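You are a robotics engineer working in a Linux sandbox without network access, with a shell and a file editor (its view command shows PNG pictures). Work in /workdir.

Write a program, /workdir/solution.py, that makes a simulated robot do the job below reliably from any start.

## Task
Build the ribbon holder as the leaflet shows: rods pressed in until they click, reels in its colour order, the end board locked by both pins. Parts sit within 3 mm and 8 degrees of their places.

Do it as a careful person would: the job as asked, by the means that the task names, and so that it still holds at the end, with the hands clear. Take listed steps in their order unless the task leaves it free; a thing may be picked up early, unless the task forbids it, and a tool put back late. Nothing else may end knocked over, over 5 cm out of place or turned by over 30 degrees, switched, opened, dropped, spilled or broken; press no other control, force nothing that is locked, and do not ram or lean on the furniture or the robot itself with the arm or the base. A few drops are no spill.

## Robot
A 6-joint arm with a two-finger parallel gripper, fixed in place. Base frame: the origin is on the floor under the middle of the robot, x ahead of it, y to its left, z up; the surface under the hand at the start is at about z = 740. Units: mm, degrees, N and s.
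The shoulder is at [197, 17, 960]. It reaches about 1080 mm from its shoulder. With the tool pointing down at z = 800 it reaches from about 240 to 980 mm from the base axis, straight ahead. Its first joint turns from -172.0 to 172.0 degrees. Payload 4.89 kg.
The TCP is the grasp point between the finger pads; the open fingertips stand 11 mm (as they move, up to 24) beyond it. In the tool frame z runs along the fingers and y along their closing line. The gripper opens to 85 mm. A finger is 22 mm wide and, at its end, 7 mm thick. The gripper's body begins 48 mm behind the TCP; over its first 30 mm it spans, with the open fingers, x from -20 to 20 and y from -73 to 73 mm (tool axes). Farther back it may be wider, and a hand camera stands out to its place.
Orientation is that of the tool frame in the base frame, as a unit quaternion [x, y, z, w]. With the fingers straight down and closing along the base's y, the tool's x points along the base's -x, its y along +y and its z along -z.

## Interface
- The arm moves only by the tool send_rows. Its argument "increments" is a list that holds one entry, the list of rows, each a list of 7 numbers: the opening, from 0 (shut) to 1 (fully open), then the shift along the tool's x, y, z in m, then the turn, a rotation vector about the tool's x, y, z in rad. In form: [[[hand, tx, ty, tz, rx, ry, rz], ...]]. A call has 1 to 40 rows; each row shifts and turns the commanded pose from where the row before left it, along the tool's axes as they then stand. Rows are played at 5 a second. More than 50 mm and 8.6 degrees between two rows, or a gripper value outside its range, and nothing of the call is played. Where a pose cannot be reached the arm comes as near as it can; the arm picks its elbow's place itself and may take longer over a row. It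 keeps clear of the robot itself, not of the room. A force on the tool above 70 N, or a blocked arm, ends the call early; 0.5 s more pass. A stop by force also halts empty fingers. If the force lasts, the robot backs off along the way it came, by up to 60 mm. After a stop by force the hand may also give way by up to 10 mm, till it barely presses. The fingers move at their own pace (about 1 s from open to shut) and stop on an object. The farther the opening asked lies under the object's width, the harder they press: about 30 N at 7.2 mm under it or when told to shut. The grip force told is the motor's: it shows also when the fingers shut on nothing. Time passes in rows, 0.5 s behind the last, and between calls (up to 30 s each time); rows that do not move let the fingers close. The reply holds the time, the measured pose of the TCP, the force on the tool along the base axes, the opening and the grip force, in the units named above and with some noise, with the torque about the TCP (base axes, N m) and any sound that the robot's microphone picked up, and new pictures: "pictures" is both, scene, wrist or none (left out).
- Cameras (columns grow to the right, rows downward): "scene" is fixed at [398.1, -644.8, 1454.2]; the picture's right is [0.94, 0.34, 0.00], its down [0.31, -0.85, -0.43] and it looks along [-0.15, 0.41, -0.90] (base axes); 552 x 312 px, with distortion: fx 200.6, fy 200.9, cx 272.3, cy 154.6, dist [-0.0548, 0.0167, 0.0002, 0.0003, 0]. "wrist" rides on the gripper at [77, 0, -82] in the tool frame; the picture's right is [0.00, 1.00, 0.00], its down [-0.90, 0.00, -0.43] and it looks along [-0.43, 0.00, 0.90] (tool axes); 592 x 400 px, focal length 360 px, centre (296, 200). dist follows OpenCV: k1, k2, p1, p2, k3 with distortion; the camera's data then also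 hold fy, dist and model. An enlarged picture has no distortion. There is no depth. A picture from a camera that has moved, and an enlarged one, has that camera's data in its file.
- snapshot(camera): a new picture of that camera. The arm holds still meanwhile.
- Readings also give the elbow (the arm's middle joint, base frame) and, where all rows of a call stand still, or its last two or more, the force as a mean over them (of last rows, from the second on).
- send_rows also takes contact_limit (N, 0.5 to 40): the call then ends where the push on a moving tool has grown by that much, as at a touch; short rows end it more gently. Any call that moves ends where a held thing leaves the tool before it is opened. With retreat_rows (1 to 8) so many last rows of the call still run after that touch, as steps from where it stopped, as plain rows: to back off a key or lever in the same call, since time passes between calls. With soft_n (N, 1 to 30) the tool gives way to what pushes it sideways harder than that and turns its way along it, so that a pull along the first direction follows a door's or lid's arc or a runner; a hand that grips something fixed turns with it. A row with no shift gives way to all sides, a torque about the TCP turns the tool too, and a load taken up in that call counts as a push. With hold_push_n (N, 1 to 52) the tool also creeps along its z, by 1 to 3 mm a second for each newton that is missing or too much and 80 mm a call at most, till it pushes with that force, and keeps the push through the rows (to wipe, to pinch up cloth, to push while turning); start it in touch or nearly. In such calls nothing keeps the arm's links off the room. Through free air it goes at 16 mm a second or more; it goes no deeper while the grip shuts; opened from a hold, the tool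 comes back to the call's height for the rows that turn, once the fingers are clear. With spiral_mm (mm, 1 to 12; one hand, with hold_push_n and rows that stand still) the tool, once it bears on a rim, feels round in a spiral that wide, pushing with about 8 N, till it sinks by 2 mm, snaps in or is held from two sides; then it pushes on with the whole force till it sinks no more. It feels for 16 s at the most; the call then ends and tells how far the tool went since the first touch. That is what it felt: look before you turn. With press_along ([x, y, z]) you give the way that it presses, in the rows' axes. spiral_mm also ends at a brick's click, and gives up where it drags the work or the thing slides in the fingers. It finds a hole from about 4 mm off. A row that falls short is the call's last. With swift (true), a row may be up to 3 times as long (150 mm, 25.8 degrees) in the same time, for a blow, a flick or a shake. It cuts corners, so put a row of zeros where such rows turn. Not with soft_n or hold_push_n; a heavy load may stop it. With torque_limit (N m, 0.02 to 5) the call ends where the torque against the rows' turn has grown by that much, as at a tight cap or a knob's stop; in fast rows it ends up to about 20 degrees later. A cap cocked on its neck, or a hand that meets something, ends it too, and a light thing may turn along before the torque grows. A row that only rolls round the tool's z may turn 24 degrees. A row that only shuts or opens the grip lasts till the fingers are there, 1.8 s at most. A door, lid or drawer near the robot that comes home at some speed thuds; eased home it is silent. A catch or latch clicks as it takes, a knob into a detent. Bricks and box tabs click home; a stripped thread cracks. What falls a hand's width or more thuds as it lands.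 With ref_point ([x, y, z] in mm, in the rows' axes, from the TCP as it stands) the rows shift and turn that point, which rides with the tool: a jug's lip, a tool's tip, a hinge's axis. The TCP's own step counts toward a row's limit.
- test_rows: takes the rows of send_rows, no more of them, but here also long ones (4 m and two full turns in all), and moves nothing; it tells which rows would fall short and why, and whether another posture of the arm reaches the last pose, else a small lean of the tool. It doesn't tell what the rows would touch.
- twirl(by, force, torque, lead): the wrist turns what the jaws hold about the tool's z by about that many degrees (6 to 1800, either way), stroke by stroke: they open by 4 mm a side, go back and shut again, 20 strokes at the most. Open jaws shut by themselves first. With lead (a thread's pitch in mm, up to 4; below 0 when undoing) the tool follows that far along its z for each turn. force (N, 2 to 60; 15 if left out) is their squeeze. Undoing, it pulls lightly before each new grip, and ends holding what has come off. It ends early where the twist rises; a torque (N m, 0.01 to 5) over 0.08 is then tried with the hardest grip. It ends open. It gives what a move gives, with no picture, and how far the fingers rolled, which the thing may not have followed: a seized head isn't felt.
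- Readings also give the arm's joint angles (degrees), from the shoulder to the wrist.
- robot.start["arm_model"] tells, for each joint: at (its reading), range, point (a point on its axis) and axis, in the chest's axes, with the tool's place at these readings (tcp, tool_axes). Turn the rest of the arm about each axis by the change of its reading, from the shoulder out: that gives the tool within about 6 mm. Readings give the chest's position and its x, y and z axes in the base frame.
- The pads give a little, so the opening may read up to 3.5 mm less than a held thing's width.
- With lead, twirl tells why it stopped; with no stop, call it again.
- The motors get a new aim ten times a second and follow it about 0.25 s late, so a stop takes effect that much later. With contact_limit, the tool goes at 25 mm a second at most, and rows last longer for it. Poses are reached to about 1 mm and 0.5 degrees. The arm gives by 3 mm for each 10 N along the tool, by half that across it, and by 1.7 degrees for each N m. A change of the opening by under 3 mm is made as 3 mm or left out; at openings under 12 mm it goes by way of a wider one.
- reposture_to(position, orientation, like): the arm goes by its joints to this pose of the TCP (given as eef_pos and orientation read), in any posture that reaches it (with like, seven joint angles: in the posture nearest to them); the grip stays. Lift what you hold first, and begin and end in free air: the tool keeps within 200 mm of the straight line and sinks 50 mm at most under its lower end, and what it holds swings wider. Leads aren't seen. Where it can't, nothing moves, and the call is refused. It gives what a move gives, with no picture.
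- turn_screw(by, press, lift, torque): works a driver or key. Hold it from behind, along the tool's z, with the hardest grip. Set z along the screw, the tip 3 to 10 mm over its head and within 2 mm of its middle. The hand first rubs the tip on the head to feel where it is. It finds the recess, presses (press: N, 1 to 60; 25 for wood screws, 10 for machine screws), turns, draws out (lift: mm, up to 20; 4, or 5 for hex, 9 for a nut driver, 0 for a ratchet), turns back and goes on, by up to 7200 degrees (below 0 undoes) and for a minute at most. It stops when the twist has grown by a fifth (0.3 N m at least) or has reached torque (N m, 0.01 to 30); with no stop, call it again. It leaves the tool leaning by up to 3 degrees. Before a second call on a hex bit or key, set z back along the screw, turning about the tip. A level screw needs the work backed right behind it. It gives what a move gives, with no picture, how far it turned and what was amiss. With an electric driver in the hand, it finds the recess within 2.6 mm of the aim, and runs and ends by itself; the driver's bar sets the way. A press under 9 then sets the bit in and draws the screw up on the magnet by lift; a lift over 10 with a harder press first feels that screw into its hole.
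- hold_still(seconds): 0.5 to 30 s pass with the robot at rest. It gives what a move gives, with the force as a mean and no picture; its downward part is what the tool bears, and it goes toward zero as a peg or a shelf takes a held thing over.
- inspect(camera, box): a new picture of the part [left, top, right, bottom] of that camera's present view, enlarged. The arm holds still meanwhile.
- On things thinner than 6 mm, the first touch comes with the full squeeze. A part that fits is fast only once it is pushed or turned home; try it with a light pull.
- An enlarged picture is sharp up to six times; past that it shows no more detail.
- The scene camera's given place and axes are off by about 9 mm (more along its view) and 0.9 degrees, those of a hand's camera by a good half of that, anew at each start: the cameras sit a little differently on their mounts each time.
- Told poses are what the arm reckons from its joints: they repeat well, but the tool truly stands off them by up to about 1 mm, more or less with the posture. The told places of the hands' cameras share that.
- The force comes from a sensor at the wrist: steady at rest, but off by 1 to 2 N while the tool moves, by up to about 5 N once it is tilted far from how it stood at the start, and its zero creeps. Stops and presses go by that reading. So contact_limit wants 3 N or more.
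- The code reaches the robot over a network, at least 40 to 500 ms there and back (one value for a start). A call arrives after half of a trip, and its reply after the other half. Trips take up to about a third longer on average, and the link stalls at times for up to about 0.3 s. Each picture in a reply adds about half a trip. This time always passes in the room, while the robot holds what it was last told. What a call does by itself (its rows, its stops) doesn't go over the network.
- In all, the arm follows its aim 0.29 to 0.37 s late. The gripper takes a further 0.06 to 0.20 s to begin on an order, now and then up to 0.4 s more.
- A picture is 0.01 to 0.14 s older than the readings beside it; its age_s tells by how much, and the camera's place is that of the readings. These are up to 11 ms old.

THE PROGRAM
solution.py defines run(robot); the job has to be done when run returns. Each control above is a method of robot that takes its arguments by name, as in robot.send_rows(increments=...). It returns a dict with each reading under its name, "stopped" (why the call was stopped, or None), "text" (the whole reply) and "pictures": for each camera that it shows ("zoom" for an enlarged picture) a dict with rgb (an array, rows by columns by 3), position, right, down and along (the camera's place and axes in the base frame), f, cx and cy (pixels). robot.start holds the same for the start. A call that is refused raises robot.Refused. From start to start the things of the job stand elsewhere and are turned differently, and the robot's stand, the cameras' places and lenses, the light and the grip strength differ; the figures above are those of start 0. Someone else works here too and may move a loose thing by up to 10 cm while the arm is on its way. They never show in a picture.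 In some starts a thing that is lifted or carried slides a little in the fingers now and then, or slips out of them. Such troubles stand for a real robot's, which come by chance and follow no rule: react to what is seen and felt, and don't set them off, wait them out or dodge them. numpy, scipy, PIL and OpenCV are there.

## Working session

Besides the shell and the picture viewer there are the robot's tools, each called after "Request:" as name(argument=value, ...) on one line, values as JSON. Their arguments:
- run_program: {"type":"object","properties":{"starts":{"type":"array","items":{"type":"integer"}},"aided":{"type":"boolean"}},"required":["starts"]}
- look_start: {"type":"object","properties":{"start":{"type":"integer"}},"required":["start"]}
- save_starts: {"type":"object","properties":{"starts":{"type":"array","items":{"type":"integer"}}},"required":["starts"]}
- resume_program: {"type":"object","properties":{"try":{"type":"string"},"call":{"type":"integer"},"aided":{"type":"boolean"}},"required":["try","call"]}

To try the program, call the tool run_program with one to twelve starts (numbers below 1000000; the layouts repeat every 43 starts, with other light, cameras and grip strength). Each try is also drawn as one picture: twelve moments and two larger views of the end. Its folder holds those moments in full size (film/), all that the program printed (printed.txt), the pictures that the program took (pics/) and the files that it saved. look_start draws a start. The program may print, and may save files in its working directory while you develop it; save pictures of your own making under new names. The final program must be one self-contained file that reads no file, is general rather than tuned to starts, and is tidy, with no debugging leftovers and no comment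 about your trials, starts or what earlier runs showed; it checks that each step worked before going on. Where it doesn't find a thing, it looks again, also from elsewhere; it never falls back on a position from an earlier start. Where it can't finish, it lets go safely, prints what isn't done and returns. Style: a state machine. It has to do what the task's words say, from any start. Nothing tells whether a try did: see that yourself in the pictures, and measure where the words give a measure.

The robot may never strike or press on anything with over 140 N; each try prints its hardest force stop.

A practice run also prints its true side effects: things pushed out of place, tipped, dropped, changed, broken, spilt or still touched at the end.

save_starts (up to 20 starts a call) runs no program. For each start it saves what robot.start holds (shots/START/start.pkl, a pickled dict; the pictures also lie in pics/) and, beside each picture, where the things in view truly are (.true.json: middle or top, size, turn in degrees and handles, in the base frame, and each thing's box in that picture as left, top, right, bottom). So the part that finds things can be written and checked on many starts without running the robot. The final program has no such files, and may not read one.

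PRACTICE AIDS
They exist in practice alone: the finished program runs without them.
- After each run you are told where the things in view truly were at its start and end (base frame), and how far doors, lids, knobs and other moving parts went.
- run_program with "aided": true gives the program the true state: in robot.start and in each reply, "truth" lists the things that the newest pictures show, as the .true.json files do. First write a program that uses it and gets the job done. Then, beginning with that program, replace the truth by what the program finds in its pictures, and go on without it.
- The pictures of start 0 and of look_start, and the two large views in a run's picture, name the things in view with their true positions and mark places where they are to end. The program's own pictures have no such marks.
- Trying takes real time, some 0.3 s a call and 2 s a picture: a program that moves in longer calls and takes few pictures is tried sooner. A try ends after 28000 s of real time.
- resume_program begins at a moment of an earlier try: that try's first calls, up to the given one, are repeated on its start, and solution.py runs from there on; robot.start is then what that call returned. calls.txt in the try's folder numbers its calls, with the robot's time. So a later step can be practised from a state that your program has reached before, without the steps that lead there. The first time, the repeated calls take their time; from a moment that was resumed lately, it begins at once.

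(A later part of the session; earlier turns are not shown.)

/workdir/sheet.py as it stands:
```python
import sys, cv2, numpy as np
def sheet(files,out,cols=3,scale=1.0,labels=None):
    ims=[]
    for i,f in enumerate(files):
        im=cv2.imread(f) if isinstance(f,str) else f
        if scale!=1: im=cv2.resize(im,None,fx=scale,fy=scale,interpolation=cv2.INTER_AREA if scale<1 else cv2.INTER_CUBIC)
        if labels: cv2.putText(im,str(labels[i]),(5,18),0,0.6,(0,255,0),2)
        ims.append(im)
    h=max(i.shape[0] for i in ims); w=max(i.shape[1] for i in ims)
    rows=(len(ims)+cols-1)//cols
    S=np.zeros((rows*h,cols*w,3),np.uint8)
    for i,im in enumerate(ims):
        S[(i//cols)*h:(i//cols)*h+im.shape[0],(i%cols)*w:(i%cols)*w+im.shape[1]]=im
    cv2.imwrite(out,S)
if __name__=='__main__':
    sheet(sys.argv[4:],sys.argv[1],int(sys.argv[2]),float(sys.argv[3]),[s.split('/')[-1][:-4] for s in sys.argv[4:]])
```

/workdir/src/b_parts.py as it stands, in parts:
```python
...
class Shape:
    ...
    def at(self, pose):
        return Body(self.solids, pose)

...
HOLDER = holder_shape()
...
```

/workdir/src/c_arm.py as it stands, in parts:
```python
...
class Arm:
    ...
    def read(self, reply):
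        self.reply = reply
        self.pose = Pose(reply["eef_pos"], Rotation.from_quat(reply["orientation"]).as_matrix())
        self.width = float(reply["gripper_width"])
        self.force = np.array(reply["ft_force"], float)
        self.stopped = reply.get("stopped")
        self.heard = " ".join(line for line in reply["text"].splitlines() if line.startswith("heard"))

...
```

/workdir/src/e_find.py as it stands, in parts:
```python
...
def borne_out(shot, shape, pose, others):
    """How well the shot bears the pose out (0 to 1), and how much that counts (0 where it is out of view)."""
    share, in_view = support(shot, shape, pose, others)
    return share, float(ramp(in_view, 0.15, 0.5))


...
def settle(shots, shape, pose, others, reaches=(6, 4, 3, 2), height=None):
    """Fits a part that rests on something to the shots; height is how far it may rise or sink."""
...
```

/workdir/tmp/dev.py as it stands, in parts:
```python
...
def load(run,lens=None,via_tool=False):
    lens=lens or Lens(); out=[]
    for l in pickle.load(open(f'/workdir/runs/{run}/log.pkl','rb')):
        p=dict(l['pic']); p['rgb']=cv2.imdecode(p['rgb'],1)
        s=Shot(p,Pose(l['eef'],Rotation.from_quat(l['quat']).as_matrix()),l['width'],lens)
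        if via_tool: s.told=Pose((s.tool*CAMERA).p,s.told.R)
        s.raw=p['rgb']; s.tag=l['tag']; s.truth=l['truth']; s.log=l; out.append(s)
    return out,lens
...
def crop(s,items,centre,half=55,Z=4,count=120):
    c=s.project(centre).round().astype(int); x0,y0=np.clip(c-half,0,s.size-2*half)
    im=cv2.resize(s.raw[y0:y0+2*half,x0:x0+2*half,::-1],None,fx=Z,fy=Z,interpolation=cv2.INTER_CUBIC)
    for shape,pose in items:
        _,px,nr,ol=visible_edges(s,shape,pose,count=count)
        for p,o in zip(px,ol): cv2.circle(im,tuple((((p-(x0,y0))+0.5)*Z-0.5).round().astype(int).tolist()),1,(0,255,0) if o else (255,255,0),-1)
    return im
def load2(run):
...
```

```bash
cd /workdir; ls runs/021_start10; python3 odd.py 021 | cut -c1-190; tail -12 runs/021_start10/trace.txt | cut -c1-170
```

```text
calls.txt
film
film.png
log.pkl
pics
printed.txt
solution.py
trace.txt
== 021_start0 cpu 23.00722 [436s c275] report 
== 021_start6 cpu 23.93239 [517s c296] report 
   [217s c136] back_off red reel
   [231s c141] back_off red reel
   [280s c168] back_off yellow reel
   [306s c182] approach green reel | confirm False reel [-329.8   85.6   28.6] moved [0. 0.] axis [57.3 -0.2  0.3] true-est [ 4.6 -3.1  8.9] tilt 90
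   [306s c182] approach green reel | discover reel green (array([-325.4,   81.1,   37.8]), 1, array([-57.2,  -2.4,   0.1]))
== 021_start9 cpu 21.32639 [485s c280] report 
   [198s c125] carry red reel | EXC Slipped stopped in row 22: the held thing left the tool; the commanded pose is now the measured one
   [203s c127] after_slip red reel
   [208s c129] check red reel | proud None true-est [ 3.  74.9 -0.8] tilt 90
   [208s c129] check red reel | proud None true-est [ 3.  74.9 -0.8] tilt 90
   [212s c133] search red reel
   [212s c133] search red reel | discover reel red (array([275.6, -17.9,  11.8]), 1, array([ 0.2, -0.3, 57.3]))
== 021_start10 cpu 10.68806 [171s c103] report purple reel
   [123s c68] approach purple reel | confirm False reel [-68.3 -47.7  35.1] moved [0. 0.] axis [57.3 -0.3  0.1] true-est [-1.2  0.2  0.1] tilt 90
   [126s c70] search purple reel
   [126s c70] search purple reel | discover reel purple (array([-69.4, -47.5,  33.4]), 1, array([-57.3,   0.4,  -0.3]))
   [131s c74] approach purple reel | confirm False reel [-68.3 -47.6  35.1] moved [0. 0.] axis [57.3 -0.3  0.1] true-est [-1.2  0.1  0.1] tilt 90
   [134s c76] search purple reel
   [134s c76] search purple reel | discover reel purple (array([-69.6, -47.3,  33.2]), 1, array([-57.3,   0.7,  -0.3]))
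   [140s c80] approach purple reel | confirm False reel [-68.4 -47.6  35.2] moved [0. 0.] axis [57.3 -0.1  0.2] true-est [-1.1  0.1  0.1] tilt 90
   [142s c82] search purple reel
   [142s c82] search purple reel | discover reel purple (array([-69.6, -47. ,  32.8]), 1, array([-57.3,   0.5,  -0.3]))
   [148s c86] approach purple reel | confirm False reel [-68.7 -47.6  35.1] moved [0. 0.] axis [57.3 -0.3  0.1] true-est [-0.8  0.2  0.1] tilt 90
   [151s c88] search purple reel
   [151s c88] search purple reel | discover reel purple (array([-69.5, -47. ,  33.1]), 1, array([-57.3,   0.6,  -0.3]))
   [156s c92] approach purple reel | confirm False reel [-68.4 -47.5  35.1] moved [0. 0.] axis [57.3 -0.2  0.1] true-est [-1.   0.1  0.1] tilt 90
   [159s c94] search purple reel
   [159s c94] search purple reel | discover reel purple (array([-69.1, -47.9,  31.8]), 1, array([-57.3,   0.9,  -0.4]))
   [164s c98] approach purple reel | confirm False reel [-68.3 -47.8  35.1] moved [0. 0.] axis [57.3 -0.3  0.1] true-est [-1.1  0.3  0.1] tilt 90
   [167s c100] search purple reel
   [167s c100] search purple reel | discover reel purple (array([-69. , -47.5,  33.4]), 1, array([-57.3,   0.7,  -0.3]))
== 021_start11 cpu 20.25841 [508s c264] report 
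   [32s c20] study_rest  | confirm False board [ 441.2 -102.4   49.2] moved [0. 0.] axis [-46.8  33.    0. ] true-est [ -8.2 -10.8   3. ] tilt 0
   [32s c20] study_rest  | discover board white (array([ 433.1, -113.3,   51.1]), 1, array([-46.8,  33. ,   0.2]))
   [294s c158] locate green reel | confirm False reel [-268.    -3.8    9.8] moved [0. 0.] axis [-0.2  0.1 57.3] true-est [-0.4 -0.5 25.6] tilt 90
   [294s c158] locate green reel | discover reel green (array([-269.3,   -4. ,   33.8]), 1, array([-57. ,   5.4,  -0.3]))
== 021_start12 cpu 20.32121 [468s c256] report 
== 021_start13 cpu 21.19915 [516s c256] report 
== 021_start14 cpu 20.74946 [474s c256] report 
== 021_start15 cpu 21.18029 [480s c308] report 
   [140s c89] carry orange reel | EXC Slipped stopped in row 22: the held thing left the tool; the commanded pose is now the measured one
   [146s c91] after_slip orange reel
   [151s c93] check orange reel | proud None true-est [-34.4  -0.5  -0.7] tilt 90
   [151s c93] check orange reel | proud None true-est [-34.4  -0.5  -0.7] tilt 90
   [155s c97] search orange reel
   [155s c97] search orange reel | discover reel orange (array([225.7,  32.4,  16.9]), 1, array([ 0.2,  0.2, 57.3]))
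== 021_start16 cpu 27.60864 [577s c500] report 
   [366s c204] carry end board | measure 0.73 shift [0.4 0.4 2.5] turn [-0.1 -0.6  0.1] holder [-0.4  0.2  0.2] w 11.9 true-est [ 0.1 -0.3 -3.1] tilt 0
   [515s c423] take near pin | EXC Bumped None
   [517s c424] after_bump near pin
[164s c98] approach purple reel
     confirm False reel [-68.3 -47.8  35.1] moved [0. 0.] axis [57.3 -0.3  0.1] true-est [-1.1  0.3  0.1] tilt 90
     discover reel purple None
[167s c100] next_step purple reel
[167s c100] locate purple reel
[167s c100] search purple reel
     discover reel purple (array([-69. , -47.5,  33.4]), 1, array([-57.3,   0.7,  -0.3]))
[170s c102] next_step purple reel
[170s c102] finish purple reel
     rows 2 lim 10 tcp [-22.2 -64.7 234.9] off None F [0.7 0.1 0.1] w 70.1  []
[171s c103] report purple reel
cpu 10.68806464
```

```bash
cd /workdir && cat > tmp/c1.py <<'E'
exec(open('/workdir/tmp/dev.py').read())
S=load2('021_start10')
ims=[]
for tag in ('locate','approach'):
    s=[s for s in S if s.tag==tag and s.step=='purple reel'][0]
    shape,pose,_=[t for t in s.things if t[0].colour=='purple'][0]
    others=[HOLDER.at(s.H)]+[a.at(b) for a,b,_ in s.things if a is not shape]
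    pose=settle([s],shape,pose,others,(5,3,2),0.2)
    print(borne_out(s,shape,pose,others))
    ims+= [np.hstack([s.raw[...,::-1],cv2.resize(crop(s,[(shape,pose)],pose.p,half=90,Z=3,count=180),(400,400))])]
cv2.imwrite('tmp/o.png',np.vstack(ims))
E
python3 tmp/c1.py; awk '/take red reel/,/next_step yellow/' runs/021_start6/trace.txt | cut -c1-200 | head -50; awk '/locate near pin/,0' runs/021_start16/trace.txt | cut -c1-170 | head -40
```

```text
(0.6902544498443604, 1.0)
(0.6476089954376221, 0.6825396825396827)
[196s c126] take red reel
     rows 10 lim 5 tcp [-261.    84.5   44.5] off None F [ 0.4 -0.6 -0.3] w 69.9  []
[203s c130] carry red reel
     measure 0.65 shift [-0.8  0.2 -0.4] turn [ 0.2 -2.5  0.6] holder [-0.3  1.   0.2] w 53.2 true-est [ 1.4  1.5 -1.2] tilt 94
[212s c135] fit_reel red reel
     rows 26 lim 8 tcp [ 52.3 -38.3  59.4] off [31.2 -0.4  0.2] F [-1.7 -3.7  1.1] w 53.2 stopped in row 21: the force on the tool changed by as much as was ask []
[217s c136] back_off red reel
     rows 20 lim 20 tcp [144.4 -38.1  58.2] off [123.2  -0.1  -1. ] F [-0.5 -0.2 -0.4] w 53.2  []
[222s c137] carry red reel
     measure 0.73 shift [ 0.1  0.2 -0. ] turn [0.  0.1 0.1] holder [-0.4  1.   0.2] w 53.2 true-est [ 1.6  0.7 -1.3] tilt 91
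[227s c140] fit_reel red reel
     rows 26 lim 8 tcp [ 60.9 -38.2  59. ] off [39.9 -0.5 -0.2] F [-1.8 -4.8  2.6] w 53.2 stopped in row 19: the force on the tool changed by as much as was ask []
[231s c141] back_off red reel
     rows 18 lim 20 tcp [146.1 -37.8  58.6] off [125.1  -0.1  -0.6] F [-0.4 -0.1 -0.4] w 53.2  []
[236s c142] carry red reel
     measure 0.69 shift [ 0.  -0.1  0. ] turn [-0.1  0.  -0.5] holder [-0.3  0.9  0.1] w 53.2 true-est [ 1.4  0.9 -0.8] tilt 91
[243s c147] fit_reel red reel
     rows 26 lim 8 tcp [ 20.7 -38.9  59.6] off [-0.4 -1.1  0.5] F [ 0.6 -1.6  0.5] w 53.2  []
[249s c148] let_go red reel
[252s c151] check red reel
     proud 3.0 true-est [ 3.   0.2 -1.1] tilt 90
[254s c153] next_step red reel
[254s c153] locate yellow reel
     confirm True reel [-156.6    2.    41.8] moved [2.4 0.7] axis [-57.2  -3.    0.6] true-est [-1.5  2.8 -5.3] tilt 90
[256s c155] approach yellow reel
     confirm True reel [-158.4    3.    36.6] moved [5.6 0.7] axis [57.3  2.4 -0.2] true-est [ 0.3  1.9 -0.1] tilt 90
     confirm True reel [-158.4    3.1   36.7] moved [0.1 0.1] axis [57.3  2.4 -0.2] true-est [ 0.3  1.8 -0.1] tilt 90
[260s c158] take yellow reel
     rows 10 lim 5 tcp [-153.5    3.    44.6] off None F [-0.1 -0.5 -0.1] w 69.9  []
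[267s c162] carry yellow reel
     measure 0.62 shift [-0.6  0.3 -0.5] turn [0.1 0.9 0.3] holder [-0.3  1.1  0.1] w 53.6 true-est [ 1.2  1.4 -1.2] tilt 90
[276s c167] fit_reel yellow reel
     rows 21 lim 8 tcp [ 54.2 -38.6  59.8] off [ 6.6 -0.7  0.2] F [-1.3 -2.8  0.7] w 53.6 stopped in row 21: the force on the tool changed by as much as was ask []
[280s c168] back_off yellow reel
     rows 20 lim 20 tcp [145.7 -40.5  59.4] off [98.1 -2.5 -0.2] F [-0.2 -0.4 -0.3] w 53.6  []
[285s c169] carry yellow reel
     measure 0.62 shift [ 0.   0.3 -0.1] turn [0.1 0.3 0.2] holder [-0.3  0.7  0.1] w 53.6 true-est [ 1.3  1.  -1. ] tilt 91
[292s c174] fit_reel yellow reel
     rows 22 lim 8 tcp [ 45.2 -39.3  59.2] off [ 0.5 -1.3 -0.3] F [ 0.7 -1.4  1.1] w 53.6  []
[297s c175] let_go yellow reel
[301s c178] check yellow reel
     proud -0.3 true-est [ 1.1  0.5 -1.2] tilt 90
[303s c180] next_step yellow reel
[440s c240] locate near pin
     confirm True pin [419.   54.5  21.9] moved [2.2 1.6] axis [-0.2  0.2 57.3] true-est [ 0.4 -0.2 -0.5] tilt 0
[443s c242] approach near pin
     confirm True pin [419.3  54.7  21.9] moved [ 0.4 23.8] axis [-0.1  0.3 57.3] true-est [ 0.  -0.4 -0.5] tilt 0
[465s c301] next_step near pin
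[465s c301] locate near pin
     confirm True pin [418.9  54.3  21.9] moved [ 0.6 19.1] axis [-0.2  0.3 57.3] true-est [ 0.5 -0.  -0.5] tilt 0
[468s c303] approach near pin
     confirm True pin [419.1  54.6  21.9] moved [ 0.4 25. ] axis [-0.2  0.2 57.3] true-est [ 0.3 -0.3 -0.5] tilt 0
[490s c362] next_step near pin
[490s c362] locate near pin
     confirm True pin [419.1  54.   21.9] moved [ 0.6 17.6] axis [-0.3  0.3 57.3] true-est [ 0.3  0.2 -0.5] tilt 0
[493s c364] approach near pin
     confirm True pin [419.   54.6  21.8] moved [ 0.6 16.2] axis [-0.3  0.3 57.3] true-est [ 0.4 -0.3 -0.4] tilt 0
[515s c423] take near pin
   EXC Bumped None 
[517s c424] after_bump near pin
     rows 9 lim 15 tcp [424.7  63.2  89.3] off None F [ 0.3 -0.6  0.1] w 33.9  []
[518s c425] next_step near pin
[518s c425] locate near pin
     confirm True pin [418.9  54.   21.9] moved [0.6 2.3] axis [-0.3  0.2 57.3] true-est [ 0.5  0.3 -0.5] tilt 0
[521s c427] approach near pin
     confirm True pin [418.8  54.8  21.9] moved [ 0.8 13.5] axis [-0.2  0.2 57.3] true-est [ 0.6 -0.5 -0.5] tilt 0
[543s c486] take near pin
     rows 10 lim 5 tcp [422.   65.2  42.7] off None F [ 0.8 -0.6  0. ] w 33.9  []
[551s c490] carry near pin
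     measure 0.73 shift [-0.2  0.4  0.3] turn [ 1.  -0.4  0.4] holder [ 0.1  0.8 -0.1] w 17.5 true-est [ 0.3 -1.   0.7] tilt 0
[558s c493] fit_pin near pin
     rows 16 lim 8 tcp [138.5 -62.1  45.6] off [ 0.3 -0.3  0.1] F [ 0.4 -0.7  0.9] w 17.5 stopped in row 15: the force on the tool changed by as much as was ask []
[562s c494] let_go near pin
[566s c497] check near pin
     proud -1.2 true-est [ 0.4  0.1 -0.4] tilt 0
[574s c499] next_step near pin
[574s c499] finish 
     rows 13 lim 10 tcp [132.7 -61.8 200.2] off None F [ 0.4  0.2 -0.3] w 24.8  []
[577s c500] report 
cpu 27.608649691
```

View /workdir/tmp/o.png

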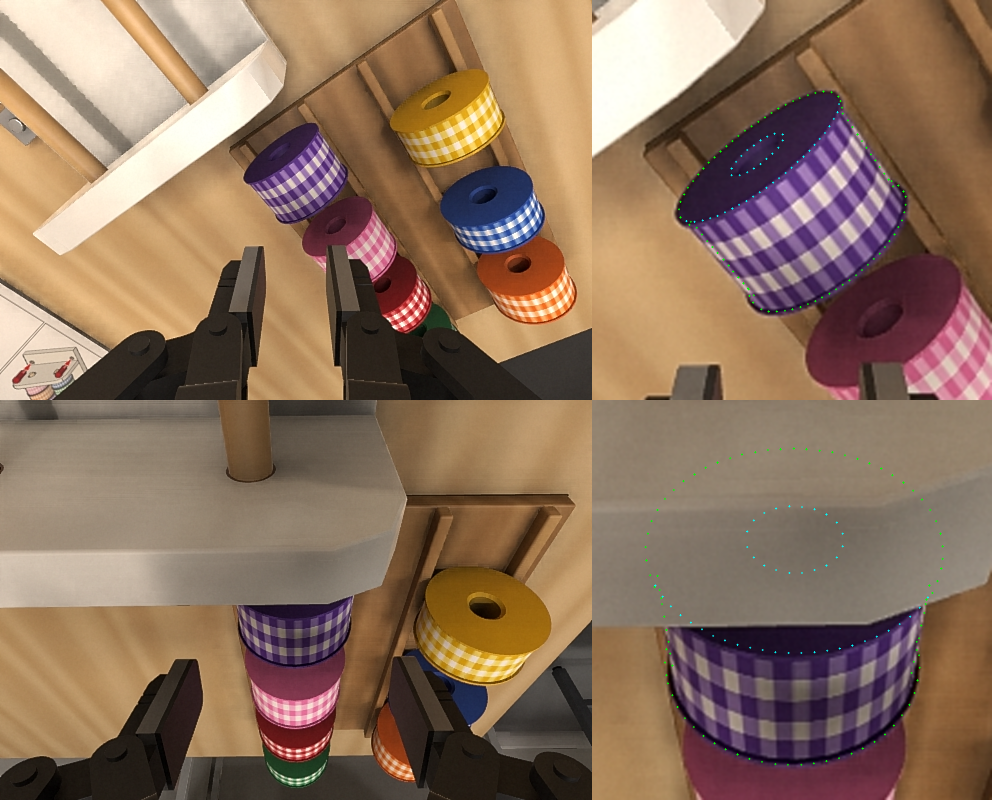

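```bash
cd /workdir && sed -n '243,247p;298,302p;420,426p' runs/021_start16/calls.txt | cut -c1-420; python3 - <<'E'
import pickle
s=pickle.load(open('/workdir/shots/16/start.pkl','rb'))
print(s['arm_model']); print(s['chest position'], s['eef_pos'], s['joint angles'])
E
```

```text
243 444.0 s test_rows
244 444.3 s test_rows
245 444.6 s test_rows
246 444.9 s test_rows
247 445.2 s test_rows
298 461.9 s test_rows
299 462.2 s test_rows
300 462.6 s test_rows
301 465.1 s send_rows
302 465.6 s test_rows
420 512.1 s test_rows
421 512.5 s test_rows
422 512.8 s test_rows
423 515.2 s send_rows
424 516.8 s send_rows
425 517.9 s send_rows
426 518.2 s test_rows
{'at': [-58.49, -9.54, 0.0, 103.09, 93.6, 89.98, -58.52], 'range': [[-170.0, 170.0], [-95.0, 112.0], [0.0, 0.0], [2.0, 164.0], [-66.0, 273.0], [-170.0, 170.0], [-175.0, 175.0]], 'point': [[60.0, 0.0, 0.0], [177.7, 72.1, 0.0], [177.7, 72.1, 0.0], [29.2, 63.7, 419.1], [233.6, -269.9, 394.8], [341.9, -203.5, 394.8], [394.2, -288.8, 294.9]], 'axis': [[0.0, 0.0, 1.0], [0.8526, 0.5226, 0.0], [0.0, 0.0, 0.0], [0.8526, 0.5226, 0.0], [-0.8526, -0.5226, 0.0], [-0.5226, 0.8526, -0.0008], [0.0007, -0.0005, -1.0]], 'slides': [False, False, False, False, False, False, False], 'tcp': [394.3, -288.9, 152.9], 'tool_axes': [[-1.0, -0.0005, -0.0007], [-0.0005, 1.0, -0.0005], [0.0007, -0.0005, -1.0]]}
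[0.0, 0.2, 960.1] [394.3, -288.9, 1112.9] [-58.5, -9.5, 0.0, 103.1, 93.6, 90.0, -58.5]
```

View /workdir/runs/021_start9/film.png

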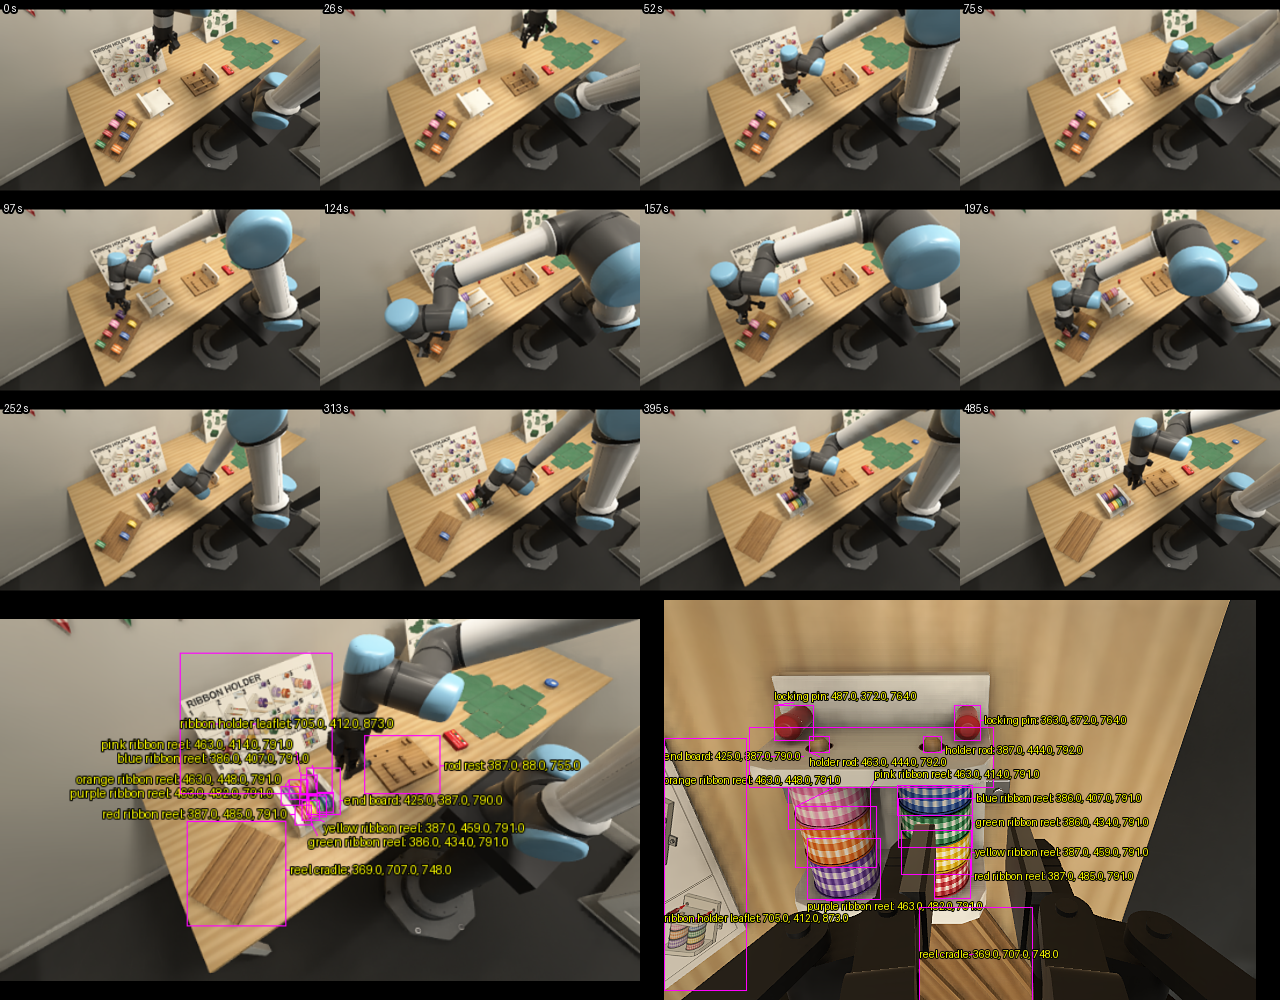

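```bash
cd /workdir && awk '/take red reel/,/next_step yellow/' runs/021_start9/trace.txt | cut -c1-170 | head -36; sed -n '120,129p' runs/021_start9/calls.txt
```

```text
[191s c121] take red reel
     rows 10 lim 5 tcp [-250.9  -30.3   45.1] off None F [ 0.6 -0.5  1.3] w 70.4  []
[198s c125] carry red reel
     rows 22 lim None tcp [153.  -38.9  61.3] off [131.5   0.6   0.8] F [ 0.1 -0.2  1.4] w 24.0 stopped in row 22: the held thing left the tool; the commanded pose is []
   EXC Slipped stopped in row 22: the held thing left the tool; the commanded pose is now the measured one 
[203s c127] after_slip red reel
     rows 10 lim 15 tcp [153.1 -39.5 106.5] off None F [-0.2 -0.3  0.4] w 0.0  []
[208s c129] check red reel
     proud None true-est [ 3.  74.9 -0.8] tilt 90
     proud None true-est [ 3.  74.9 -0.8] tilt 90
[212s c133] next_step red reel
[212s c133] locate red reel
[212s c133] search red reel
     discover reel red (array([275.6, -17.9,  11.8]), 1, array([ 0.2, -0.3, 57.3]))
[215s c135] next_step red reel
[215s c135] locate red reel
     confirm True reel [275.6 -17.9  11.8] moved [0.  1.3] axis [ 0.2 -0.3 57.3] true-est [-1.1 -0.6 -0.3] tilt 180
[217s c137] approach red reel
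     confirm True reel [275.5 -18.6  12. ] moved [0.7 2.3] axis [ 0.2 -0.2 57.3] true-est [-0.9  0.1 -0.5] tilt 180
[223s c139] take red reel
     rows 10 lim 5 tcp [284.9 -18.3  23.1] off None F [ 0.7 -0.5  1.1] w 70.8  []
[230s c143] carry red reel
     measure 0.82 shift [-0.7 -0.3 -0.6] turn [-0.4  0.3 -0.1] holder [-0.4 -0.5 -0.5] w 54.4 true-est [-0.4  0.1 -0.3] tilt 92
[242s c148] fit_reel red reel
     rows 27 lim 8 tcp [ 26.2 -40.   61.3] off [1.7 0.5 1.1] F [ 3.3 -3.6 -2.5] w 54.4  []
[249s c149] let_go red reel
[253s c152] check red reel
     proud 1.3 true-est [ 1.1 -1.1 -1.1] tilt 90
[256s c154] next_step red reel
[256s c154] locate yellow reel
     confirm True reel [-123.4  -60.    36.2] moved [2.  0.4] axis [-50.1 -27.7  -0.1] true-est [-1.  -0.3 -0.1] tilt 90
[258s c156] approach yellow reel
     confirm True reel [-123.4  -59.3   36. ] moved [0.7 0.5] axis [49.9 28.2  0. ] true-est [-1.  -0.9  0.1] tilt 90
[260s c158] take yellow reel
     rows 10 lim 5 tcp [-119.8  -56.6   44.2] off None F [ 0.8 -0.2  1.6] w 70.0  []
[268s c162] carry yellow reel
120 188.0 s test_rows
121 190.7 s send_rows
122 191.8 s send_rows
123 194.5 s send_rows
124 196.7 s send_rows
125 198.0 s send_rows
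126 198.1 s test_rows
127 202.9 s send_rows
128 205.7 s send_rows
129 207.8 s send_rows
```

```bash
cd /workdir && awk '/take orange reel/,/fit_reel orange/' runs/021_start15/trace.txt | cut -c1-170 | head -26; sed -n '88,92p' runs/021_start15/calls.txt; ls runs/021_start15/film runs/021_start9/pics | head -30; cat > tmp/c2.py <<'E'
exec(open('/workdir/tmp/dev.py').read())
ims=[]
for run,name in (('021_start9','red reel'),('021_start15','orange reel')):
    S=[s for s in load2(run) if s.step==name]
    print([(s.tag,s.log['call']) for s in S])
    S=[s for s in S if s.tag in('check','search')]
    ims.append(np.hstack([S[0].raw[...,::-1],S[2].raw[...,::-1]]))
cv2.imwrite('tmp/o.png',np.vstack(ims))
E
python3 tmp/c2.py
```

```text
[133s c85] take orange reel
     rows 10 lim 5 tcp [-243.9 -111.3   45.4] off None F [0.6 0.2 0.3] w 70.5  []
[140s c89] carry orange reel
     rows 22 lim None tcp [158.   39.3  60.3] off [100.8  -0.2  -0.2] F [0.4 0.  0.7] w 34.3 stopped in row 22: the held thing left the tool; the commanded pose is []
   EXC Slipped stopped in row 22: the held thing left the tool; the commanded pose is now the measured one 
[146s c91] after_slip orange reel
     rows 10 lim 15 tcp [158.8  39.  105.2] off None F [ 0.4  0.5 -0.5] w 0.0  []
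[151s c93] check orange reel
     proud None true-est [-34.4  -0.5  -0.7] tilt 90
     proud None true-est [-34.4  -0.5  -0.7] tilt 90
[155s c97] next_step orange reel
[155s c97] locate orange reel
[155s c97] search orange reel
     discover reel orange (array([225.7,  32.4,  16.9]), 1, array([ 0.2,  0.2, 57.3]))
[158s c99] next_step orange reel
[158s c99] locate orange reel
     confirm True reel [225.4  32.1  16.8] moved [0.4 0.1] axis [ 0.2  0.1 57.3] true-est [-0.4 -0.3  0.1] tilt 180
[160s c101] approach orange reel
     confirm True reel [225.1  32.2  16.9] moved [0.3 1.4] axis [ 0.1  0.3 57.3] true-est [-0.1 -0.5 -0. ] tilt 180
[166s c103] take orange reel
     rows 10 lim 5 tcp [230.9  32.6  25.2] off None F [ 1.   0.2 -0. ] w 69.9  []
[173s c107] carry orange reel
     measure 0.75 shift [-0.6  0.2  0.4] turn [-0.1 -0.   0.2] holder [-0.7 -0.8 -0.1] w 54.1 true-est [-0.1  0.  -0.4] tilt 90
[186s c112] fit_reel orange reel
88 138.9 s send_rows
89 140.3 s send_rows
90 140.5 s test_rows
91 145.6 s send_rows
92 148.5 s send_rows
runs/021_start15/film:
00_0s.png
01_24s.png
02_47s.png
03_72s.png
04_95s.png
05_122s.png
06_158s.png
07_202s.png
08_254s.png
09_319s.png
10_399s.png
11_480s.png

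runs/021_start9/pics:
000_scene.json
000_scene.png
000_wrist.json
000_wrist.png
002_wrist.json
002_wrist.png
004_wrist.json
004_wrist.png
007_wrist.json
007_wrist.png
009_wrist.json
009_wrist.png
011_wrist.json
011_wrist.png
014_wrist.json
[('locate', 119), ('approach', 121), ('check', 131), ('check', 133), ('search', 135), ('locate', 137), ('approach', 139), ('carry', 145), ('check', 154)]
[('locate', 83), ('approach', 85), ('check', 95), ('check', 97), ('search', 99), ('locate', 101), ('approach', 103), ('carry', 109), ('check', 118)]
```

View /workdir/tmp/o.png

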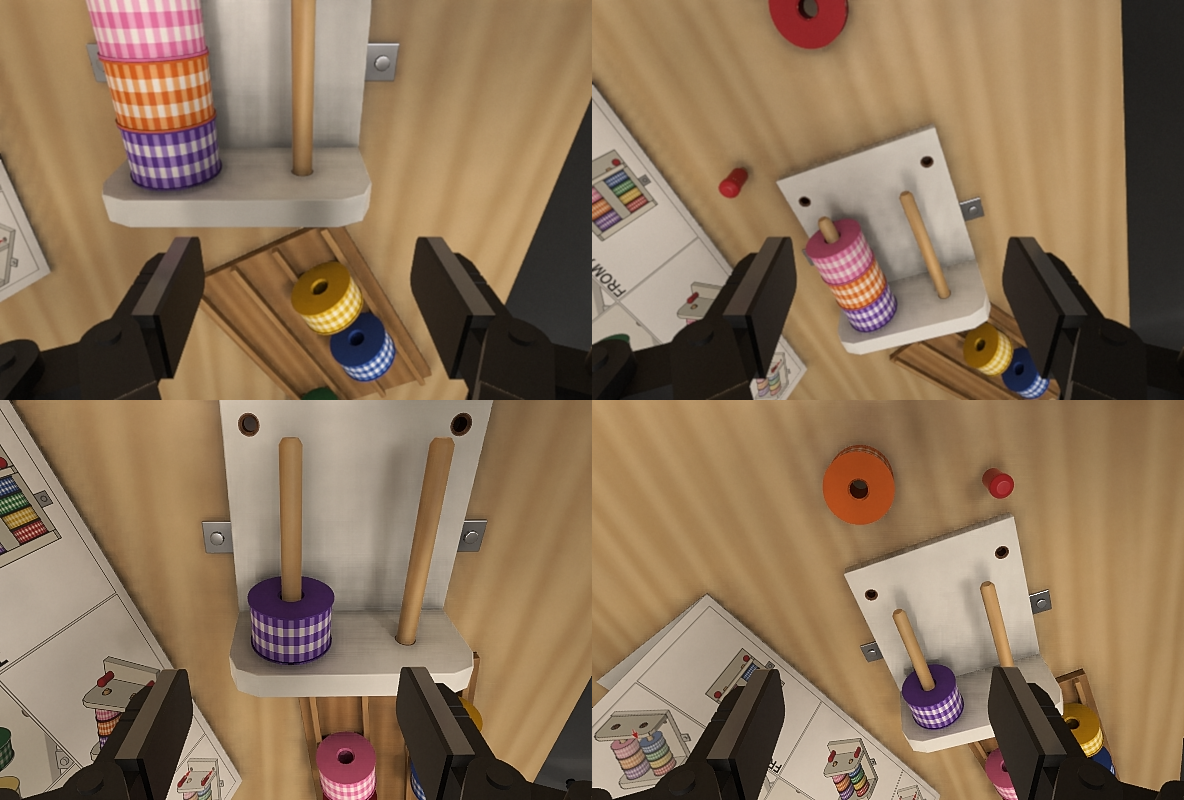

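```bash
cd /workdir && python3 -c "
import cv2,numpy as np
a=[cv2.imread(f) for f in ('runs/021_start9/pics/127_wrist.png','runs/021_start15/pics/091_wrist.png')]
cv2.imwrite('tmp/o.png',np.hstack(a))"; cat runs/021_start9/pics/127_wrist.json
```

```text
[ WARN:0@0.011] global loadsave.cpp:275 findDecoder imread_('runs/021_start9/pics/127_wrist.png'): can't open/read file: check file path/integrity
[ WARN:0@0.011] global loadsave.cpp:275 findDecoder imread_('runs/021_start15/pics/091_wrist.png'): can't open/read file: check file path/integrity
Traceback (most recent call last):
  File "<string>", line 4, in <module>
    cv2.imwrite('tmp/o.png',np.hstack(a))
    ~~~~~~~~~~~^^^^^^^^^^^^^^^^^^^^^^^^^^
cv2.error: OpenCV(4.12.0) :-1: error: (-5:Bad argument) in function 'imwrite'
> Overload resolution failed:
>  - img data type = object is not supported
>  - Expected Ptr<cv::UMat> for argument 'img'

cat: runs/021_start9/pics/127_wrist.json: No such file or directory
```

View /workdir/tmp/o.png

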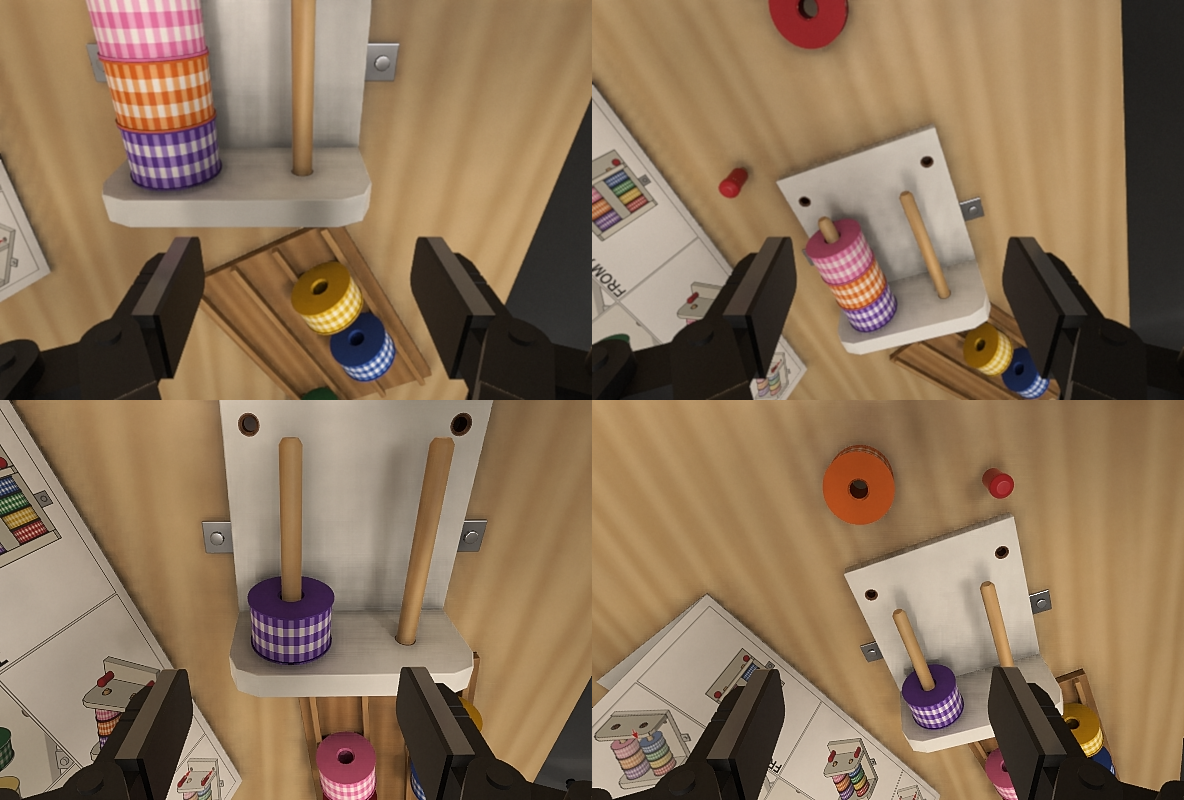

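```bash
cd /workdir && python3 - <<'E'
import glob,json,cv2,numpy as np
ims=[]
for run,t in (('021_start9',202.9),('021_start15',145.6)):
    fs=sorted(glob.glob(f'runs/{run}/pics/*_wrist.json'))
    print(len(fs), fs[-1], list(json.load(open(fs[5])).keys()))
    for f in fs:
        j=json.load(open(f))
        if abs(j.get('time_s',-9)-t)<1.0: print(f,j); ims.append(cv2.imread(f[:-4]+'png'))
if ims: cv2.imwrite('tmp/o.png',np.hstack(ims))
E
```

```text
69 runs/021_start9/pics/322_wrist.json ['position', 'right', 'down', 'along', 'f', 'cx', 'cy', 'age_s']
67 runs/021_start15/pics/350_wrist.json ['position', 'right', 'down', 'along', 'f', 'cx', 'cy', 'age_s']
```

```bash
cd /workdir && cat > tmp/c3.py <<'E'
exec(open('/workdir/tmp/dev.py').read())
ims=[]
for run in ('021_start9','021_start15'):
    S=load2(run); known=[np.array(s.log['pic']['position']) for s in S]
    for f in sorted(glob.glob(f'runs/{run}/pics/*_wrist.json'))[1:]:
        j=json.load(open(f))
        if min(np.linalg.norm(k-j['position']) for k in known)>0.05: print(f,j); ims.append(cv2.imread(f[:-4]+'png'))
cv2.imwrite('tmp/o.png',np.hstack(ims))
E
python3 tmp/c3.py
```

```text
runs/021_start9/pics/155_wrist.json {'position': [378.9, 245.1, 848.5], 'right': [-0.9852, -0.0019, -0.171], 'down': [-0.1271, 0.6779, 0.7241], 'along': [0.1146, 0.7351, -0.6682], 'f': 359.7, 'cx': 296.0, 'cy': 200.0, 'age_s': 0.031}
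runs/021_start15/pics/113_wrist.json {'position': [188.7, -623.7, 846.6], 'right': [-0.0037, 0.9853, 0.171], 'down': [0.6756, -0.1235, 0.7268], 'along': [0.7372, 0.1182, -0.6652], 'f': 359.7, 'cx': 296.0, 'cy': 200.0, 'age_s': 0.038}
```

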